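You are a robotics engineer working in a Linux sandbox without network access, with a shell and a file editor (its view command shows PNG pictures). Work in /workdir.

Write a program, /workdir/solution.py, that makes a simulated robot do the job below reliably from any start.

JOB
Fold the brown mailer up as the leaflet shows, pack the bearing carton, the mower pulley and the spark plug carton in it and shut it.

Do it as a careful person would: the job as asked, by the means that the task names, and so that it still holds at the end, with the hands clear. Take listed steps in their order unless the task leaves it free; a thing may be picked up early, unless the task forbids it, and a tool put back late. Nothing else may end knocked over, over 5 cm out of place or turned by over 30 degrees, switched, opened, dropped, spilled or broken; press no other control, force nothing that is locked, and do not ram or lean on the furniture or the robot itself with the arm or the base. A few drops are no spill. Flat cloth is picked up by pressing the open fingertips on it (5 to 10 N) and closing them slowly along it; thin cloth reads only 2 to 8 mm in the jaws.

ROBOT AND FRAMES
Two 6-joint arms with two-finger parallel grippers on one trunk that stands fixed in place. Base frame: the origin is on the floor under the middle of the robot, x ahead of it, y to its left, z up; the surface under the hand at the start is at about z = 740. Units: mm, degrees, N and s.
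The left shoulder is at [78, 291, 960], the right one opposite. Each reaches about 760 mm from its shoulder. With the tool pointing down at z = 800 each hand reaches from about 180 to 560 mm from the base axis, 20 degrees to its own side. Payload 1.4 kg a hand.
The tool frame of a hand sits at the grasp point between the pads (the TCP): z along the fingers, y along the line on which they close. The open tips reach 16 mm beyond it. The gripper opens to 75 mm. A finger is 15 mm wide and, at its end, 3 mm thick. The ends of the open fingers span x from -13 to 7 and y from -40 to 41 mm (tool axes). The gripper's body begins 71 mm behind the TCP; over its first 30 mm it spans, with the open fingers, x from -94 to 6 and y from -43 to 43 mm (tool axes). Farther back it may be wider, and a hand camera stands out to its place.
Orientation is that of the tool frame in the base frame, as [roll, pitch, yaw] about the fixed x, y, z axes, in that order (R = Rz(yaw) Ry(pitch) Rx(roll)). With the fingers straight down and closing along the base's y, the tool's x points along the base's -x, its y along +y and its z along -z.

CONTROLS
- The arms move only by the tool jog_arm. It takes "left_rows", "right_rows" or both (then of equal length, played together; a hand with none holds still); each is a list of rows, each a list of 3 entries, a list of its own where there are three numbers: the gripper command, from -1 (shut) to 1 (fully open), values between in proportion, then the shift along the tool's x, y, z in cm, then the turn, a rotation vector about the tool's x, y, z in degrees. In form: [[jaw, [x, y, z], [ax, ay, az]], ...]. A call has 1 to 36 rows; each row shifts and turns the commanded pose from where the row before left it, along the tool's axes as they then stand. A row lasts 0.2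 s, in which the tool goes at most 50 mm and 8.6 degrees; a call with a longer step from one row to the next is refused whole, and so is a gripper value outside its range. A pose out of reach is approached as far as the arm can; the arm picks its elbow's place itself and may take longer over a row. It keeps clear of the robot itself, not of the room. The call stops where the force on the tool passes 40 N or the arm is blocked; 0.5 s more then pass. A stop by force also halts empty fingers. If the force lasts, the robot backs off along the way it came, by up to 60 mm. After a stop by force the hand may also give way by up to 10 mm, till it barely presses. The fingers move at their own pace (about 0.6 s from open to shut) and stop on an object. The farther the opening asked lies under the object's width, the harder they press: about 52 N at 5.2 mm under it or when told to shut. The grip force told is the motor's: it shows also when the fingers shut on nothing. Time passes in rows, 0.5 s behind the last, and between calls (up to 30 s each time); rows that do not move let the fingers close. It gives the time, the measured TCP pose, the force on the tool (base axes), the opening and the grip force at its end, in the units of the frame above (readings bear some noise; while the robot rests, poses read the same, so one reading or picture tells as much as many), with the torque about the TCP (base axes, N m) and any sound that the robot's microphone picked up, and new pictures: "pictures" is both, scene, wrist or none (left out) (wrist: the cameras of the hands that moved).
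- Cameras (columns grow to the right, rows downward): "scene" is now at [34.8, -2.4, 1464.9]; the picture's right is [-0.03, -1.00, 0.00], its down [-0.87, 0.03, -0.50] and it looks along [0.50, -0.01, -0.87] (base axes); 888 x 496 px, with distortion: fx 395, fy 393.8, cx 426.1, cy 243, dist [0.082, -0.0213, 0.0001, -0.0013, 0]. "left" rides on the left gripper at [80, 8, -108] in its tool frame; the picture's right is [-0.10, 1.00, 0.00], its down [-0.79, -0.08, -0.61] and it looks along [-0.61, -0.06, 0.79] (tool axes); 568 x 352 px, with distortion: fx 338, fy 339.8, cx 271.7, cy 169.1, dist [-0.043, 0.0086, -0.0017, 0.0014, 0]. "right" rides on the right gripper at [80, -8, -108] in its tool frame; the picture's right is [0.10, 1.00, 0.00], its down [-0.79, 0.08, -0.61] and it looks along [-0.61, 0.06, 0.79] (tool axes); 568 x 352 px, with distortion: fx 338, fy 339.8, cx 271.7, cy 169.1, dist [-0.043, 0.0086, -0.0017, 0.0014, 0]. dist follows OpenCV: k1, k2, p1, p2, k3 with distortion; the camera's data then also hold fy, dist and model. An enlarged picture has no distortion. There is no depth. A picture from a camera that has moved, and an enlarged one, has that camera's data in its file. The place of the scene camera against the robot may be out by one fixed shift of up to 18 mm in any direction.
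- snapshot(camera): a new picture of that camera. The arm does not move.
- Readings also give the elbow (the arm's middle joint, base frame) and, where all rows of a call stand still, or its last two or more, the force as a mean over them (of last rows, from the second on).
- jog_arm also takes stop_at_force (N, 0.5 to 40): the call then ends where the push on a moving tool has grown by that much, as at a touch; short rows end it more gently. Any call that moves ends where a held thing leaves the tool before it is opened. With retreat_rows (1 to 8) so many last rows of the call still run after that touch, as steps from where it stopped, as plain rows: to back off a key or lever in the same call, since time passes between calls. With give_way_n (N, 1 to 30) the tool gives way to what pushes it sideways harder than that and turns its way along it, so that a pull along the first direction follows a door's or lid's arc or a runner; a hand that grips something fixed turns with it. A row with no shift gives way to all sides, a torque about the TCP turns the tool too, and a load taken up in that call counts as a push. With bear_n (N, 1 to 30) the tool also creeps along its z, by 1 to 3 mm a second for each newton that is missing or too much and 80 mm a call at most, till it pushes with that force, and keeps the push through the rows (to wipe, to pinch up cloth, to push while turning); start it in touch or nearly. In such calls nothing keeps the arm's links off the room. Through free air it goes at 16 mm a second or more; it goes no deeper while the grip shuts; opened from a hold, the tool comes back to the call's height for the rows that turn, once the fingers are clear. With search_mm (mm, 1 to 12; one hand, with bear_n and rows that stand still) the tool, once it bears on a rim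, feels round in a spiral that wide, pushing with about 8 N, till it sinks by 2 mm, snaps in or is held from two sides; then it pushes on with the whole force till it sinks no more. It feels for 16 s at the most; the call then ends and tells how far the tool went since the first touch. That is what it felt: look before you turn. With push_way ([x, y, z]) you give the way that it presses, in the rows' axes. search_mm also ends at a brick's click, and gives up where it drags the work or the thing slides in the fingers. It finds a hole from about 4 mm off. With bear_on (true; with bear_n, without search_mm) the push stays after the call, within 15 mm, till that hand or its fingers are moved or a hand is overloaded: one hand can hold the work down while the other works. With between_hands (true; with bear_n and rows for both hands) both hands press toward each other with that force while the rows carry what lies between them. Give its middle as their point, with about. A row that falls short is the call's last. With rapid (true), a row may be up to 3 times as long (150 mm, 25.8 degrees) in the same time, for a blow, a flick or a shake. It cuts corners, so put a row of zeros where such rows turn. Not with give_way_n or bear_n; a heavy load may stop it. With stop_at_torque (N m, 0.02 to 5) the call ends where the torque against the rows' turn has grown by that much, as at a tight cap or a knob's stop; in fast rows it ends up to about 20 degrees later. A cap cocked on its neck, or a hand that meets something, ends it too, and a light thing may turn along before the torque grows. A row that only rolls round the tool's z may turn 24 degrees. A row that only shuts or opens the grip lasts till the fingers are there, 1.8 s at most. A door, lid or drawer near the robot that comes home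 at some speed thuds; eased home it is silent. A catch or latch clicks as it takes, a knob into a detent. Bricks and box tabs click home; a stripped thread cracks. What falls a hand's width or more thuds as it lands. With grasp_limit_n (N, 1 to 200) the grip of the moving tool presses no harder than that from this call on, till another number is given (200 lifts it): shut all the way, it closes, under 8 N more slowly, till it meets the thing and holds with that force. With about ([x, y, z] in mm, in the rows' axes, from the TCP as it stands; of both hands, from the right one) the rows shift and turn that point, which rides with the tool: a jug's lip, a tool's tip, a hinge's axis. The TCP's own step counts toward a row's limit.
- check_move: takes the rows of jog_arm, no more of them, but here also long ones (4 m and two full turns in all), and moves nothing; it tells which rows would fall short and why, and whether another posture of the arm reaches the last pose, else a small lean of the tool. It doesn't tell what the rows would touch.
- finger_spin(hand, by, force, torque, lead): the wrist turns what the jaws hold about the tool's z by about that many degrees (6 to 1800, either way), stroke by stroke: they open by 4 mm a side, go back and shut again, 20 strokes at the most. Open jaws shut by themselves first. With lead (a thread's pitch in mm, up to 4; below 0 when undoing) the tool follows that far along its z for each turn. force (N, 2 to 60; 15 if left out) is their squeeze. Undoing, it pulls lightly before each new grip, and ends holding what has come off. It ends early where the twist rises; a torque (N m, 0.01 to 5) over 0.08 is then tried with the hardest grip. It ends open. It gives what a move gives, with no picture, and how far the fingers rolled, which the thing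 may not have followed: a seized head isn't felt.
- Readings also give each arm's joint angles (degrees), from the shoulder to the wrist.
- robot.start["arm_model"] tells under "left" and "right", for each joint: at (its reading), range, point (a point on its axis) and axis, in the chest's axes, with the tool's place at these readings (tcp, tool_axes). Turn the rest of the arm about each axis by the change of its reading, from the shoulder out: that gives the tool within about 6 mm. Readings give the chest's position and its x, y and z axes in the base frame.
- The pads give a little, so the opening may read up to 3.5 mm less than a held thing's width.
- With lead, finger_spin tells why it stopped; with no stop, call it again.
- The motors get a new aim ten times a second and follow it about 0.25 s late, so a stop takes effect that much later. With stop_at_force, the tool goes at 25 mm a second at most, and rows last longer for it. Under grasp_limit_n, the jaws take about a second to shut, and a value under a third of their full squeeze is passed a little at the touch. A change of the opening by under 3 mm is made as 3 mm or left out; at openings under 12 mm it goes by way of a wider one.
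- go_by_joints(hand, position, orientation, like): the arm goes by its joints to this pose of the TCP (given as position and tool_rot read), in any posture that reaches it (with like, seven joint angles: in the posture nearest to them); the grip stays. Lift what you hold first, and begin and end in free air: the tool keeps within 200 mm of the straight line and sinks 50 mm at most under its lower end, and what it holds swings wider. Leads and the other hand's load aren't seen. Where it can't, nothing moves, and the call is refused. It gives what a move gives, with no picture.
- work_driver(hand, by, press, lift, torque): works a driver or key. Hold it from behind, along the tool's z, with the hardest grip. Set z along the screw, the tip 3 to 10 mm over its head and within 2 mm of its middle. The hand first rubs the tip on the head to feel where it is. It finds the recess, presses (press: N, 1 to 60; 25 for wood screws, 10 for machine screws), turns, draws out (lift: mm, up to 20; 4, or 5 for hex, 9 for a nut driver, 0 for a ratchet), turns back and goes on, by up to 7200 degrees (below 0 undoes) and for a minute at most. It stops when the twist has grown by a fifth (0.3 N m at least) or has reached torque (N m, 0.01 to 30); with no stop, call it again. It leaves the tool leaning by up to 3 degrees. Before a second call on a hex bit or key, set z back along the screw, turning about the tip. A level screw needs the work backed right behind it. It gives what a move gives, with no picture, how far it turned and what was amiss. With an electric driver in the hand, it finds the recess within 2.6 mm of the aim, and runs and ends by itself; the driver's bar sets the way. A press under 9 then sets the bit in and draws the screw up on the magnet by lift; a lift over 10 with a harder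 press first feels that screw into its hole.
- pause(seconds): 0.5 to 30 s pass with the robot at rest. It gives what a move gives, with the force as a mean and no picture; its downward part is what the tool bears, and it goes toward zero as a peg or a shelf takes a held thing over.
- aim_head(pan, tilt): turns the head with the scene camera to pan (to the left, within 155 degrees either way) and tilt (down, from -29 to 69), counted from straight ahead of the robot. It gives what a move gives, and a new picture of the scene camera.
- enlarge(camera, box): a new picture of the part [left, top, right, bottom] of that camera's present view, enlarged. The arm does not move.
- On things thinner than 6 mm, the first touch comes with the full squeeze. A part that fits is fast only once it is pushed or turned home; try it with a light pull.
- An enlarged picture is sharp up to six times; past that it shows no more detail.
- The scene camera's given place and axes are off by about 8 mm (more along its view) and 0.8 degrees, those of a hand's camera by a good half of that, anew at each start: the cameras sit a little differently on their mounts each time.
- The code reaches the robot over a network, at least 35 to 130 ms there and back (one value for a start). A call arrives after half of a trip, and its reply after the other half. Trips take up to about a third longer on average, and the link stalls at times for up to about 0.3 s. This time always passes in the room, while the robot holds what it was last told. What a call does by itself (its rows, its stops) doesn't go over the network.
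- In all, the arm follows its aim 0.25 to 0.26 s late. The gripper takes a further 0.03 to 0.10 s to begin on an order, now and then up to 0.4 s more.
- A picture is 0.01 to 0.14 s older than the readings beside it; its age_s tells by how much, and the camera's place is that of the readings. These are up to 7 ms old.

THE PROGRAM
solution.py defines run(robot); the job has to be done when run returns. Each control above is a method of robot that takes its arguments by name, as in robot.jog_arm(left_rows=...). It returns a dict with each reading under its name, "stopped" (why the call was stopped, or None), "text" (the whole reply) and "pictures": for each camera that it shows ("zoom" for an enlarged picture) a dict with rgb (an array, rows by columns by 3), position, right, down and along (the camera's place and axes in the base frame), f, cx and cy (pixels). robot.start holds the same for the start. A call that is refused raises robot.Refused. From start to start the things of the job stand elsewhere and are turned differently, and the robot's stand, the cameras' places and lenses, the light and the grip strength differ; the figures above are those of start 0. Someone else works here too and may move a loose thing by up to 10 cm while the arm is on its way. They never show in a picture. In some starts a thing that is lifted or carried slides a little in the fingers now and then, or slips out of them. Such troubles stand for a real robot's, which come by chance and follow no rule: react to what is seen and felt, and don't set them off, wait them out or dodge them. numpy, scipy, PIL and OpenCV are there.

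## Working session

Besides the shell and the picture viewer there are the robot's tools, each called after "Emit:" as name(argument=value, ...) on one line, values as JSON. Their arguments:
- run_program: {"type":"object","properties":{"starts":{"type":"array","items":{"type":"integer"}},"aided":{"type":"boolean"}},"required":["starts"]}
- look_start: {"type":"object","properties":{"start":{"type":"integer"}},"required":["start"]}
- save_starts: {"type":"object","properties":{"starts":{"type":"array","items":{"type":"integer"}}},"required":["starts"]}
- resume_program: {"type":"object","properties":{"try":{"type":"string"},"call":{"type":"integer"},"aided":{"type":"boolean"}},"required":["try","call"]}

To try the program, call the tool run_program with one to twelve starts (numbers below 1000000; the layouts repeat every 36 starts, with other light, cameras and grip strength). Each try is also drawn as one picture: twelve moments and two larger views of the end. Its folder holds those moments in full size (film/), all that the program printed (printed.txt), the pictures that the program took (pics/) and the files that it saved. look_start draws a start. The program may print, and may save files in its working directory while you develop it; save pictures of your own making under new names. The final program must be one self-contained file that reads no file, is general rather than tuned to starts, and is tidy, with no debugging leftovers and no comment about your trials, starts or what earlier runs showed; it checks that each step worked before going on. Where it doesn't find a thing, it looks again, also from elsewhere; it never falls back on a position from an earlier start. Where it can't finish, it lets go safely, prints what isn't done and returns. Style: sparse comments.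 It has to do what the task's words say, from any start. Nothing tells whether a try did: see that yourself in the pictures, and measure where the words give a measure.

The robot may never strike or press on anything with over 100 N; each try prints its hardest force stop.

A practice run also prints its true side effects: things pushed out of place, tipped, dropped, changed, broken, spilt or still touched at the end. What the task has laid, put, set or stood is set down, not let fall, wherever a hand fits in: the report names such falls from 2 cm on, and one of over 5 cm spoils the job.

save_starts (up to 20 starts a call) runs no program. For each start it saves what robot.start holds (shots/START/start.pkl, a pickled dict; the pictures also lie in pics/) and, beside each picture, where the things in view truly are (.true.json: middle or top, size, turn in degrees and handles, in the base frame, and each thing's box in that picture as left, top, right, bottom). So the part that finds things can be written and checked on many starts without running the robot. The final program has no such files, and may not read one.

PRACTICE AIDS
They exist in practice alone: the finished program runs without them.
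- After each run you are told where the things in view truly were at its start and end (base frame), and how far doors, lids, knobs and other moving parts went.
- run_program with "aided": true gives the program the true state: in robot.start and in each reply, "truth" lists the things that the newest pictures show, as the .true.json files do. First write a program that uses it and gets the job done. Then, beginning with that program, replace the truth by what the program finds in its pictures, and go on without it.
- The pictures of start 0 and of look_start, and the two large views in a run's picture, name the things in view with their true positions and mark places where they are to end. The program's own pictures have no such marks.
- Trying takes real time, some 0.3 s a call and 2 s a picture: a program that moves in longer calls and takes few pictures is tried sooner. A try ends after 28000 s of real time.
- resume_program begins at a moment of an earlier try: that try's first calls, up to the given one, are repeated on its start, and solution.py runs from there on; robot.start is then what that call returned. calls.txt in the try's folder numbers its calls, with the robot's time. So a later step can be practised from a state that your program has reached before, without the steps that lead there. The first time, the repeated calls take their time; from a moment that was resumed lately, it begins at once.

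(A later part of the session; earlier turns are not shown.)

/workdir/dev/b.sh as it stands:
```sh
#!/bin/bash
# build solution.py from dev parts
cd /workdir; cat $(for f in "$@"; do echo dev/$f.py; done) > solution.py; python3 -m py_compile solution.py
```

Emit:
run_program(starts=[1,3,6,8,12,13], aided=true)

```text
start 1: the program ran to its end; ended at 32 s after 33 calls; force stops 0; side effects: none; picture: runs/056_start1/film.png
truly, at the start (base frame, mm): brown mailer middle [429.0, 109.0, 741.0], turned 107.0 degrees; bearing carton middle [343.0, 512.0, 748.0], turned -20.0 degrees; brown mailer inside top [425.0, 108.0, 743.0], turned 107.0 degrees; mower pulley middle [234.0, -258.0, 748.0], turned 72.0 degrees; spark plug carton middle [298.0, 371.0, 749.0], turned 16.0 degrees; brown mailer right inner wall middle [365.0, 314.0, 741.0], turned to 0.0 degrees (shut 90.0, open 0.0); brown mailer right wall top middle [376.0, 280.0, 741.0], turned to 0.0 degrees (shut 90.0, open 0.0); brown mailer right outer wall middle [387.0, 244.0, 741.0], turned to 0.0 degrees (shut 90.0, open 0.0); brown mailer right back ear middle [294.0, 208.0, 741.0], turned to 0.0 degrees (shut 90.0, open 0.0); brown mailer right front ear middle [483.0, 267.0, 741.0], turned to -0.0 degrees (shut 90.0, open 0.0); brown mailer right lid wing middle [202.0, 166.0, 741.0], turned to 0.0 degrees (shut 90.0, open 0.0); brown mailer back wall middle [333.0, 79.0, 741.0], turned to -0.0 degrees (shut 90.0, open 0.0); brown mailer left lid wing middle [274.0, -67.0, 741.0], turned to 0.0 degrees (shut 90.0, open 0.0); brown mailer front wall middle [524.0, 138.0, 741.0], turned to 0.0 degrees (shut 90.0, open 0.0); brown mailer lid middle [239.0, 50.0, 741.0], turned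 to -0.0 degrees (shut 90.0, open 0.0); brown mailer left back ear middle [374.0, -49.0, 741.0], turned to 0.0 degrees (shut 90.0, open 0.0)
truly, at the end (base frame, mm): brown mailer middle [429.0, 109.0, 741.0], turned 107.0 degrees; bearing carton middle [343.0, 512.0, 748.0], turned -20.0 degrees; brown mailer inside top [425.0, 108.0, 743.0], turned 107.0 degrees; mower pulley middle [234.0, -258.0, 748.0], turned 72.0 degrees; spark plug carton middle [298.0, 371.0, 749.0], turned 16.0 degrees; brown mailer right inner wall middle [365.0, 314.0, 741.0], turned to 0.0 degrees (shut 90.0, open 0.0); brown mailer right wall top middle [376.0, 280.0, 741.0], turned to 0.0 degrees (shut 90.0, open 0.0); brown mailer right outer wall middle [387.0, 244.0, 741.0], turned to 0.0 degrees (shut 90.0, open 0.0); brown mailer right back ear middle [294.0, 208.0, 741.0], turned to 0.0 degrees (shut 90.0, open 0.0); brown mailer right front ear middle [483.0, 267.0, 741.0], turned to -0.0 degrees (shut 90.0, open 0.0); brown mailer right lid wing middle [202.0, 166.0, 741.0], turned to 0.0 degrees (shut 90.0, open 0.0); brown mailer back wall middle [333.0, 79.0, 741.0], turned to -0.0 degrees (shut 90.0, open 0.0); brown mailer front wall middle [524.0, 138.0, 741.0], turned to 0.0 degrees (shut 90.0, open 0.0); brown mailer left lid wing middle [274.0, -67.0, 741.0], turned to 0.0 degrees (shut 90.0, open 0.0); brown mailer lid middle [239.0, 50.0, 741.0], turned to -0.0 degrees (shut 90.0, open 0.0); brown mailer left inner wall middle [493.0, -97.0, 741.0], turned to 0.0 degrees (shut 90.0, open 0.0)
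truly, parts that move: brown mailer right inner wall turns from 90 (shut) to 0 (open) degrees: 0 at the start, 0 to 0 on the way, 0 at the end; brown mailer right wall top turns from 90 (shut) to 0 (open) degrees: 0 at the start, 0 to 0 on the way, 0 at the end; brown mailer right outer wall turns from 90 (shut) to 0 (open) degrees: 0 at the start, 0 to 0 on the way, 0 at the end; brown mailer right back ear turns from 90 (shut) to 0 (open) degrees: 0 at the start, 0 to 0 on the way, 0 at the end; brown mailer right front ear turns from 90 (shut) to 0 (open) degrees: -0 at the start, -0 to -0 on the way, -0 at the end; brown mailer right lid wing turns from 90 (shut) to 0 (open) degrees: 0 at the start, 0 to 0 on the way, 0 at the end; brown mailer back wall turns from 90 (shut) to 0 (open) degrees: -0 at the start, -0 to -0 on the way, -0 at the end; brown mailer left lid wing turns from 90 (shut) to 0 (open) degrees: 0 at the start, 0 to 0 on the way, 0 at the end
cal 0.62 [-0.7 -0.5  0.4 -0.5 -2.   1.8] [ 0.5 -1.   0.7 -0.8  1.4 -0.9] [ 3.6 -1.1 11.9] [ 0.1 -0.3 -0.2]
  saw err -0.9,4.4,0.7 1.00
cal #33 31s (429,109,0,107/0)

start 3: the program ran to its end; ended at 33 s after 33 calls; force stops 0; side effects: none; picture: runs/056_start3/film.png
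truly, at the start (base frame, mm): brown mailer middle [335.0, 138.0, 741.0], turned -98.0 degrees; bearing carton middle [560.0, 487.0, 748.0], turned 74.0 degrees; brown mailer inside top [339.0, 138.0, 743.0], turned -98.0 degrees; mower pulley middle [289.0, -176.0, 748.0], turned 104.0 degrees; spark plug carton middle [519.0, 373.0, 749.0], turned 127.0 degrees; brown mailer left front ear middle [257.0, 286.0, 741.0], turned to -0.0 degrees (shut 90.0, open 0.0); brown mailer right outer wall middle [315.0, -2.0, 741.0], turned to 0.0 degrees (shut 90.0, open 0.0); brown mailer right front ear middle [219.0, 18.0, 741.0], turned to -0.0 degrees (shut 90.0, open 0.0); brown mailer right wall top middle [310.0, -39.0, 741.0], turned to 0.0 degrees (shut 90.0, open 0.0); brown mailer right inner wall middle [305.0, -75.0, 741.0], turned to 0.0 degrees (shut 90.0, open 0.0); brown mailer left outer wall middle [355.0, 279.0, 741.0], turned to 0.0 degrees (shut 90.0, open 0.0); brown mailer left wall top middle [360.0, 315.0, 741.0], turned to 0.0 degrees (shut 90.0, open 0.0); brown mailer left inner wall middle [366.0, 351.0, 741.0], turned to 0.0 degrees (shut 90.0, open 0.0); brown mailer right back ear middle [414.0, -9.0, 741.0], turned to 0.0 degrees (shut 90.0, open 0.0); brown mailer front wall middle [237.0, 152.0, 741.0], turned to 0.0 degrees (shut 90.0, open 0.0); brown mailer left back ear middle [452.0, 258.0, 741.0], turned to 0.0 degrees (shut 90.0, open 0.0)
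truly, at the end (base frame, mm): brown mailer middle [335.0, 138.0, 741.0], turned -98.0 degrees; bearing carton middle [560.0, 487.0, 748.0], turned 74.0 degrees; brown mailer inside top [339.0, 138.0, 743.0], turned -98.0 degrees; mower pulley middle [289.0, -176.0, 748.0], turned 104.0 degrees; spark plug carton middle [519.0, 373.0, 749.0], turned 127.0 degrees; brown mailer left inner wall middle [366.0, 351.0, 741.0], turned to 0.0 degrees (shut 90.0, open 0.0); brown mailer left wall top middle [360.0, 315.0, 741.0], turned to 0.0 degrees (shut 90.0, open 0.0); brown mailer left front ear middle [257.0, 286.0, 741.0], turned to -0.0 degrees (shut 90.0, open 0.0); brown mailer left outer wall middle [355.0, 279.0, 741.0], turned to 0.0 degrees (shut 90.0, open 0.0); brown mailer left back ear middle [452.0, 258.0, 741.0], turned to 0.0 degrees (shut 90.0, open 0.0); brown mailer front wall middle [237.0, 152.0, 741.0], turned to 0.0 degrees (shut 90.0, open 0.0); brown mailer left lid wing middle [550.0, 231.0, 741.0], turned to 0.0 degrees (shut 90.0, open 0.0); brown mailer back wall middle [435.0, 124.0, 741.0], turned to -0.0 degrees (shut 90.0, open 0.0); brown mailer right inner wall middle [305.0, -75.0, 741.0], turned to 0.0 degrees (shut 90.0, open 0.0); brown mailer lid middle [532.0, 110.0, 741.0], turned to -0.0 degrees (shut 90.0, open 0.0)
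truly, parts that move: brown mailer left front ear turns from 90 (shut) to 0 (open) degrees: -0 at the start, -0 to -0 on the way, -0 at the end; brown mailer right outer wall turns from 90 (shut) to 0 (open) degrees: 0 at the start, 0 to 0 on the way, 0 at the end; brown mailer right front ear turns from 90 (shut) to 0 (open) degrees: -0 at the start, -0 to -0 on the way, -0 at the end; brown mailer right wall top turns from 90 (shut) to 0 (open) degrees: 0 at the start, 0 to 0 on the way, 0 at the end; brown mailer right inner wall turns from 90 (shut) to 0 (open) degrees: 0 at the start, 0 to 0 on the way, 0 at the end; brown mailer left outer wall turns from 90 (shut) to 0 (open) degrees: 0 at the start, 0 to 0 on the way, 0 at the end; brown mailer left wall top turns from 90 (shut) to 0 (open) degrees: 0 at the start, 0 to 0 on the way, 0 at the end; brown mailer left inner wall turns from 90 (shut) to 0 (open) degrees: 0 at the start, 0 to 0 on the way, 0 at the end
cal 0.79 [ 0.1 -0.8  0.7  1.   1.1 -1.5] [ 0.2 -1.4  1.4 -0.  -0.2  2.4] [-12.6   9.2 -18. ] [-0.1 -0.5 -0.3]
  saw err -1.6,-9.0,0.1 1.00
cal #33 32s (335,138,0,-98/0)

start 6: the program ran to its end; ended at 28 s after 27 calls; force stops 0; side effects: none; picture: runs/056_start6/film.png
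truly, at the start (base frame, mm): brown mailer middle [278.0, -77.0, 741.0], turned -84.0 degrees; bearing carton middle [355.0, 356.0, 748.0], turned 123.0 degrees; brown mailer inside top [282.0, -76.0, 743.0], turned -84.0 degrees; mower pulley middle [202.0, -427.0, 748.0], turned -24.0 degrees; spark plug carton middle [456.0, 193.0, 749.0], turned -27.0 degrees; brown mailer right back ear middle [389.0, -202.0, 741.0], turned to 0.0 degrees (shut 90.0, open 0.0); brown mailer right outer wall middle [292.0, -218.0, 741.0], turned to 0.0 degrees (shut 90.0, open 0.0); brown mailer right wall top middle [295.0, -255.0, 741.0], turned to 0.0 degrees (shut 90.0, open 0.0); brown mailer right inner wall middle [299.0, -291.0, 741.0], turned to 0.0 degrees (shut 90.0, open 0.0); brown mailer left outer wall middle [264.0, 65.0, 741.0], turned to 0.0 degrees (shut 90.0, open 0.0); brown mailer back wall middle [378.0, -67.0, 741.0], turned to -0.0 degrees (shut 90.0, open 0.0); brown mailer left wall top middle [261.0, 101.0, 741.0], turned to 0.0 degrees (shut 90.0, open 0.0); brown mailer right lid wing middle [488.0, -179.0, 741.0], turned to 0.0 degrees (shut 90.0, open 0.0); brown mailer left inner wall middle [257.0, 137.0, 741.0], turned to 0.0 degrees (shut 90.0, open 0.0); brown mailer left front ear middle [167.0, 48.0, 741.0], turned to -0.0 degrees (shut 90.0, open 0.0); brown mailer left back ear middle [363.0, 67.0, 741.0], turned to 0.0 degrees (shut 90.0, open 0.0)
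truly, at the end (base frame, mm): brown mailer middle [278.0, -77.0, 741.0], turned -84.0 degrees; bearing carton middle [355.0, 356.0, 748.0], turned 123.0 degrees; brown mailer inside top [282.0, -76.0, 743.0], turned -84.0 degrees; mower pulley middle [202.0, -427.0, 748.0], turned -24.0 degrees; spark plug carton middle [456.0, 193.0, 749.0], turned -27.0 degrees; brown mailer right inner wall middle [299.0, -291.0, 741.0], turned to 0.0 degrees (shut 90.0, open 0.0); brown mailer right wall top middle [295.0, -255.0, 741.0], turned to 0.0 degrees (shut 90.0, open 0.0); brown mailer right outer wall middle [292.0, -218.0, 741.0], turned to 0.0 degrees (shut 90.0, open 0.0); brown mailer right front ear middle [193.0, -221.0, 741.0], turned to -0.0 degrees (shut 90.0, open 0.0); brown mailer right back ear middle [389.0, -202.0, 741.0], turned to 0.0 degrees (shut 90.0, open 0.0); brown mailer left inner wall middle [257.0, 137.0, 741.0], turned to 0.0 degrees (shut 90.0, open 0.0); brown mailer right lid wing middle [488.0, -179.0, 741.0], turned to 0.0 degrees (shut 90.0, open 0.0); brown mailer left wall top middle [261.0, 101.0, 741.0], turned to 0.0 degrees (shut 90.0, open 0.0); brown mailer front wall middle [179.0, -86.0, 741.0], turned to 0.0 degrees (shut 90.0, open 0.0); brown mailer back wall middle [378.0, -67.0, 741.0], turned to -0.0 degrees (shut 90.0, open 0.0); brown mailer left outer wall middle [264.0, 65.0, 741.0], turned to 0.0 degrees (shut 90.0, open 0.0)
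truly, parts that move: brown mailer right back ear turns from 90 (shut) to 0 (open) degrees: 0 at the start, 0 to 0 on the way, 0 at the end; brown mailer right outer wall turns from 90 (shut) to 0 (open) degrees: 0 at the start, 0 to 0 on the way, 0 at the end; brown mailer right wall top turns from 90 (shut) to 0 (open) degrees: 0 at the start, 0 to 0 on the way, 0 at the end; brown mailer right inner wall turns from 90 (shut) to 0 (open) degrees: 0 at the start, 0 to 0 on the way, 0 at the end; brown mailer left outer wall turns from 90 (shut) to 0 (open) degrees: 0 at the start, 0 to 0 on the way, 0 at the end; brown mailer back wall turns from 90 (shut) to 0 (open) degrees: -0 at the start, -0 to -0 on the way, -0 at the end; brown mailer left wall top turns from 90 (shut) to 0 (open) degrees: 0 at the start, 0 to 0 on the way, 0 at the end; brown mailer right lid wing turns from 90 (shut) to 0 (open) degrees: 0 at the start, 0 to 0 on the way, 0 at the end
cal 0.75 [ 1.6 -1.2  1.1 -1.7  2.  -0.9] [ 1.  -1.5  1.7 -1.   2.5 -2.5] [11.3 -2.   6.9] [-0.3  0.8  0.2]
  saw err 0.4,-7.6,-1.2 1.00
cal #27 27s (278,-77,0,-84/0)

start 8: the program ran to its end; ended at 27 s after 27 calls; force stops 0; side effects: none; picture: runs/056_start8/film.png
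truly, at the start (base frame, mm): brown mailer middle [392.0, 139.0, 741.0], turned -142.0 degrees; bearing carton middle [384.0, 350.0, 748.0], turned -32.0 degrees; brown mailer inside top [395.0, 136.0, 743.0], turned -142.0 degrees; mower pulley middle [324.0, -265.0, 748.0], turned 59.0 degrees; spark plug carton middle [574.0, 395.0, 749.0], turned -29.0 degrees; brown mailer right wall top middle [252.0, 28.0, 741.0], turned to 0.0 degrees (shut 90.0, open 0.0); brown mailer right outer wall middle [281.0, 51.0, 741.0], turned to 0.0 degrees (shut 90.0, open 0.0); brown mailer right inner wall middle [224.0, 5.0, 741.0], turned to 0.0 degrees (shut 90.0, open 0.0); brown mailer right back ear middle [348.0, -22.0, 741.0], turned to 0.0 degrees (shut 90.0, open 0.0); brown mailer front wall middle [330.0, 217.0, 741.0], turned to 0.0 degrees (shut 90.0, open 0.0); brown mailer left front ear middle [437.0, 300.0, 741.0], turned to -0.0 degrees (shut 90.0, open 0.0); brown mailer right front ear middle [225.0, 133.0, 741.0], turned to -0.0 degrees (shut 90.0, open 0.0); brown mailer right lid wing middle [421.0, -93.0, 741.0], turned to 0.0 degrees (shut 90.0, open 0.0); brown mailer back wall middle [455.0, 60.0, 741.0], turned to -0.0 degrees (shut 90.0, open 0.0); brown mailer left outer wall middle [504.0, 227.0, 741.0], turned to 0.0 degrees (shut 90.0, open 0.0); brown mailer left wall top middle [533.0, 250.0, 741.0], turned to 0.0 degrees (shut 90.0, open 0.0)
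truly, at the end (base frame, mm): brown mailer middle [392.0, 139.0, 741.0], turned -142.0 degrees; bearing carton middle [384.0, 350.0, 748.0], turned -32.0 degrees; brown mailer inside top [395.0, 136.0, 743.0], turned -142.0 degrees; mower pulley middle [324.0, -265.0, 748.0], turned 59.0 degrees; spark plug carton middle [574.0, 395.0, 749.0], turned -29.0 degrees; brown mailer left front ear middle [437.0, 300.0, 741.0], turned to -0.0 degrees (shut 90.0, open 0.0); brown mailer front wall middle [330.0, 217.0, 741.0], turned to 0.0 degrees (shut 90.0, open 0.0); brown mailer left outer wall middle [504.0, 227.0, 741.0], turned to 0.0 degrees (shut 90.0, open 0.0); brown mailer left wall top middle [533.0, 250.0, 741.0], turned to 0.0 degrees (shut 90.0, open 0.0); brown mailer left inner wall middle [561.0, 273.0, 741.0], turned to 0.0 degrees (shut 90.0, open 0.0); brown mailer right front ear middle [225.0, 133.0, 741.0], turned to -0.0 degrees (shut 90.0, open 0.0); brown mailer right lid wing middle [421.0, -93.0, 741.0], turned to 0.0 degrees (shut 90.0, open 0.0); brown mailer right outer wall middle [281.0, 51.0, 741.0], turned to 0.0 degrees (shut 90.0, open 0.0); brown mailer left back ear middle [560.0, 145.0, 741.0], turned to 0.0 degrees (shut 90.0, open 0.0)
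truly, parts that move: brown mailer right wall top turns from 90 (shut) to 0 (open) degrees: 0 at the start, 0 to 0 on the way, 0 at the end; brown mailer right outer wall turns from 90 (shut) to 0 (open) degrees: 0 at the start, 0 to 0 on the way, 0 at the end; brown mailer right inner wall turns from 90 (shut) to 0 (open) degrees: 0 at the start, 0 to 0 on the way, 0 at the end; brown mailer right back ear turns from 90 (shut) to 0 (open) degrees: 0 at the start, 0 to 0 on the way, 0 at the end; brown mailer front wall turns from 90 (shut) to 0 (open) degrees: 0 at the start, 0 to 0 on the way, 0 at the end; brown mailer left front ear turns from 90 (shut) to 0 (open) degrees: -0 at the start, -0 to -0 on the way, -0 at the end; brown mailer right front ear turns from 90 (shut) to 0 (open) degrees: -0 at the start, -0 to -0 on the way, -0 at the end; brown mailer right lid wing turns from 90 (shut) to 0 (open) degrees: 0 at the start, 0 to 0 on the way, 0 at the end
cal 0.77 [ 1.5 -1.2  0.5 -1.9  1.6  0.8] [-0.6 -1.3  1.2 -0.8  0.4  0.3] [13.   6.1 -8.6] [0.3 0.1 0.7]
  saw err 3.0,4.6,-0.2 1.00
cal #27 26s (392,139,0,-142/0)

start 12: the program ran to its end; ended at 28 s after 27 calls; force stops 0; side effects: none; picture: runs/056_start12/film.png
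truly, at the start (base frame, mm): brown mailer middle [451.0, -38.0, 741.0], turned -122.0 degrees; bearing carton middle [418.0, 362.0, 748.0], turned -17.0 degrees; brown mailer inside top [454.0, -40.0, 743.0], turned -122.0 degrees; mower pulley middle [528.0, -384.0, 748.0], turned -104.0 degrees; spark plug carton middle [711.0, 186.0, 749.0], turned 78.0 degrees; brown mailer right outer wall middle [376.0, -159.0, 741.0], turned to 0.0 degrees (shut 90.0, open 0.0); brown mailer right wall top middle [357.0, -190.0, 741.0], turned to 0.0 degrees (shut 90.0, open 0.0); brown mailer right inner wall middle [338.0, -221.0, 741.0], turned to 0.0 degrees (shut 90.0, open 0.0); brown mailer right front ear middle [296.0, -101.0, 741.0], turned to -0.0 degrees (shut 90.0, open 0.0); brown mailer right back ear middle [464.0, -205.0, 741.0], turned to 0.0 degrees (shut 90.0, open 0.0); brown mailer front wall middle [366.0, 15.0, 741.0], turned to 0.0 degrees (shut 90.0, open 0.0); brown mailer back wall middle [536.0, -91.0, 741.0], turned to -0.0 degrees (shut 90.0, open 0.0); brown mailer right lid wing middle [556.0, -247.0, 741.0], turned to 0.0 degrees (shut 90.0, open 0.0); brown mailer left front ear middle [438.0, 129.0, 741.0], turned to -0.0 degrees (shut 90.0, open 0.0); brown mailer lid middle [620.0, -142.0, 741.0], turned to -0.0 degrees (shut 90.0, open 0.0); brown mailer left outer wall middle [526.0, 83.0, 741.0], turned to 0.0 degrees (shut 90.0, open 0.0)
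truly, at the end (base frame, mm): brown mailer middle [451.0, -38.0, 741.0], turned -122.0 degrees; bearing carton middle [418.0, 362.0, 748.0], turned -17.0 degrees; brown mailer inside top [454.0, -40.0, 743.0], turned -122.0 degrees; mower pulley middle [528.0, -384.0, 748.0], turned -104.0 degrees; spark plug carton middle [711.0, 186.0, 749.0], turned 78.0 degrees; brown mailer right inner wall middle [338.0, -221.0, 741.0], turned to 0.0 degrees (shut 90.0, open 0.0); brown mailer right wall top middle [357.0, -190.0, 741.0], turned to 0.0 degrees (shut 90.0, open 0.0); brown mailer right back ear middle [464.0, -205.0, 741.0], turned to 0.0 degrees (shut 90.0, open 0.0); brown mailer right outer wall middle [376.0, -159.0, 741.0], turned to 0.0 degrees (shut 90.0, open 0.0); brown mailer right lid wing middle [556.0, -247.0, 741.0], turned to 0.0 degrees (shut 90.0, open 0.0); brown mailer left front ear middle [438.0, 129.0, 741.0], turned to -0.0 degrees (shut 90.0, open 0.0); brown mailer right front ear middle [296.0, -101.0, 741.0], turned to -0.0 degrees (shut 90.0, open 0.0); brown mailer left inner wall middle [564.0, 145.0, 741.0], turned to 0.0 degrees (shut 90.0, open 0.0)
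truly, parts that move: brown mailer right outer wall turns from 90 (shut) to 0 (open) degrees: 0 at the start, 0 to 0 on the way, 0 at the end; brown mailer right wall top turns from 90 (shut) to 0 (open) degrees: 0 at the start, 0 to 0 on the way, 0 at the end; brown mailer right inner wall turns from 90 (shut) to 0 (open) degrees: 0 at the start, 0 to 0 on the way, 0 at the end; brown mailer right front ear turns from 90 (shut) to 0 (open) degrees: -0 at the start, -0 to -0 on the way, -0 at the end; brown mailer right back ear turns from 90 (shut) to 0 (open) degrees: 0 at the start, 0 to 0 on the way, 0 at the end; brown mailer front wall turns from 90 (shut) to 0 (open) degrees: 0 at the start, 0 to 0 on the way, 0 at the end; brown mailer back wall turns from 90 (shut) to 0 (open) degrees: -0 at the start, -0 to -0 on the way, -0 at the end; brown mailer right lid wing turns from 90 (shut) to 0 (open) degrees: 0 at the start, 0 to 0 on the way, 0 at the end
cal 0.74 [-1.2 -0.9  0.6  0.4 -0.4  2.5] [ 0.4 -1.3  0.6 -2.2 -1.   1.6] [ 5.9 -0.7  2.7] [ 0.1 -1.1 -0.3]
  saw err -6.4,-2.2,1.2 1.00
cal #27 26s (451,-38,0,-122/0)

start 13: the program ran to its end; ended at 29 s after 27 calls; force stops 0; side effects: none; picture: runs/056_start13/film.png
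truly, at the start (base frame, mm): brown mailer middle [477.0, -64.0, 741.0], turned 1.0 degrees; bearing carton middle [383.0, 391.0, 748.0], turned 54.0 degrees; brown mailer inside top [477.0, -60.0, 743.0], turned 1.0 degrees; mower pulley middle [388.0, -251.0, 748.0], turned -158.0 degrees; spark plug carton middle [560.0, 352.0, 749.0], turned 3.0 degrees; brown mailer left inner wall middle [262.0, -68.0, 741.0], turned to 0.0 degrees (shut 90.0, open 0.0); brown mailer left wall top middle [298.0, -67.0, 741.0], turned to 0.0 degrees (shut 90.0, open 0.0); brown mailer left outer wall middle [335.0, -67.0, 741.0], turned to 0.0 degrees (shut 90.0, open 0.0); brown mailer left back ear middle [340.0, 32.0, 741.0], turned to 0.0 degrees (shut 90.0, open 0.0); brown mailer left front ear middle [344.0, -165.0, 741.0], turned to -0.0 degrees (shut 90.0, open 0.0); brown mailer left lid wing middle [351.0, 133.0, 741.0], turned to 0.0 degrees (shut 90.0, open 0.0); brown mailer lid middle [473.0, 134.0, 741.0], turned to 0.0 degrees (shut 90.0, open 0.0); brown mailer back wall middle [475.0, 36.0, 741.0], turned to -0.0 degrees (shut 90.0, open 0.0); brown mailer tuck flap middle [471.0, 229.0, 741.0], turned to -0.0 degrees (shut 90.0, open 0.0); brown mailer front wall middle [479.0, -164.0, 741.0], turned to 0.0 degrees (shut 90.0, open 0.0); brown mailer right lid wing middle [595.0, 138.0, 741.0], turned to 0.0 degrees (shut 90.0, open 0.0)
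truly, at the end (base frame, mm): brown mailer middle [477.0, -64.0, 741.0], turned 1.0 degrees; bearing carton middle [383.0, 391.0, 748.0], turned 54.0 degrees; brown mailer inside top [477.0, -60.0, 743.0], turned 1.0 degrees; mower pulley middle [388.0, -251.0, 748.0], turned -158.0 degrees; spark plug carton middle [560.0, 352.0, 749.0], turned 3.0 degrees; brown mailer left front ear middle [344.0, -165.0, 741.0], turned to -0.0 degrees (shut 90.0, open 0.0); brown mailer tuck flap middle [471.0, 229.0, 741.0], turned to -0.0 degrees (shut 90.0, open 0.0); brown mailer left lid wing middle [351.0, 133.0, 741.0], turned to 0.0 degrees (shut 90.0, open 0.0); brown mailer front wall middle [479.0, -164.0, 741.0], turned to 0.0 degrees (shut 90.0, open 0.0); brown mailer lid middle [473.0, 134.0, 741.0], turned to 0.0 degrees (shut 90.0, open 0.0); brown mailer left wall top middle [298.0, -67.0, 741.0], turned to 0.0 degrees (shut 90.0, open 0.0); brown mailer left inner wall middle [262.0, -68.0, 741.0], turned to 0.0 degrees (shut 90.0, open 0.0); brown mailer left outer wall middle [335.0, -67.0, 741.0], turned to 0.0 degrees (shut 90.0, open 0.0)
truly, parts that move: brown mailer left inner wall turns from 90 (shut) to 0 (open) degrees: 0 at the start, 0 to 0 on the way, 0 at the end; brown mailer left wall top turns from 90 (shut) to 0 (open) degrees: 0 at the start, 0 to 0 on the way, 0 at the end; brown mailer left outer wall turns from 90 (shut) to 0 (open) degrees: 0 at the start, 0 to 0 on the way, 0 at the end; brown mailer left back ear turns from 90 (shut) to 0 (open) degrees: 0 at the start, 0 to 0 on the way, 0 at the end; brown mailer left front ear turns from 90 (shut) to 0 (open) degrees: -0 at the start, -0 to -0 on the way, -0 at the end; brown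 mailer left lid wing turns from 90 (shut) to 0 (open) degrees: 0 at the start, 0 to 0 on the way, 0 at the end; brown mailer lid turns from 90 (shut) to 0 (open) degrees: 0 at the start, 0 to 0 on the way, 0 at the end; brown mailer back wall turns from 90 (shut) to 0 (open) degrees: -0 at the start, -0 to -0 on the way, -0 at the end
cal 0.74 [ 1.6 -1.8  1.3 -3.4  2.  -0.8] [-0.9 -1.5  1.3 -1.2  0.2  2.6] [ 9.3 -3.   4.6] [0.2 0.9 0.4]
  saw err -0.2,-5.3,-0.8 1.00
cal #27 28s (477,-64,0,1/0)
```

```bash
cd /workdir; ls; ls src src/old dev; cat src/b.sh
```

```text
__pycache__
dev
pics
runs
shots
solution.py
src
start0
dev:
b.sh
base.py
c1.pkl
c1.py
c2.py
c3.pkl
c3.py
c4.py
c5.py
c6.py
cl.py
clear.py
e1.py
e10.py
e11.py
e12.py
e13.py
e14.py
e15.py
e2.py
e3.py
e4.py
e5.py
e6.py
e7.py
e8.py
e9.py
kin.py
lg.py
lib.py
lidp.py
model.py
mont.py
ops.py
ov.py
pr.sh
r.py
res.py
res2.py
t1.py
t2.py
t3.py
t4.py
t5.py
t6.py
t7.py
t8.py
t9.py
t_cm.py
t_cm2.py
t_rect.py
top.py
x.py

src:
b.sh
card.py
core.py
dbg.py
job.py
m1.py
old
see.py

src/old:
core.py
j1.py
j2.py
j3.py
j4.py
j5.py
j6.py
j7.py
r.py
#!/bin/bash
# b.sh [main]  -> debug build with the given main file; b.sh final -> final build
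cd /workdir/src
if [ "$1" = final ]; then cat core.py card.py see.py job.py main.py | grep -v '#D$' > ../solution.py
else cat core.py card.py see.py job.py dbg.py $(for f in "${@:-main}"; do echo $f.py; done) > ../solution.py; fi
python3 -m py_compile ../solution.py
```

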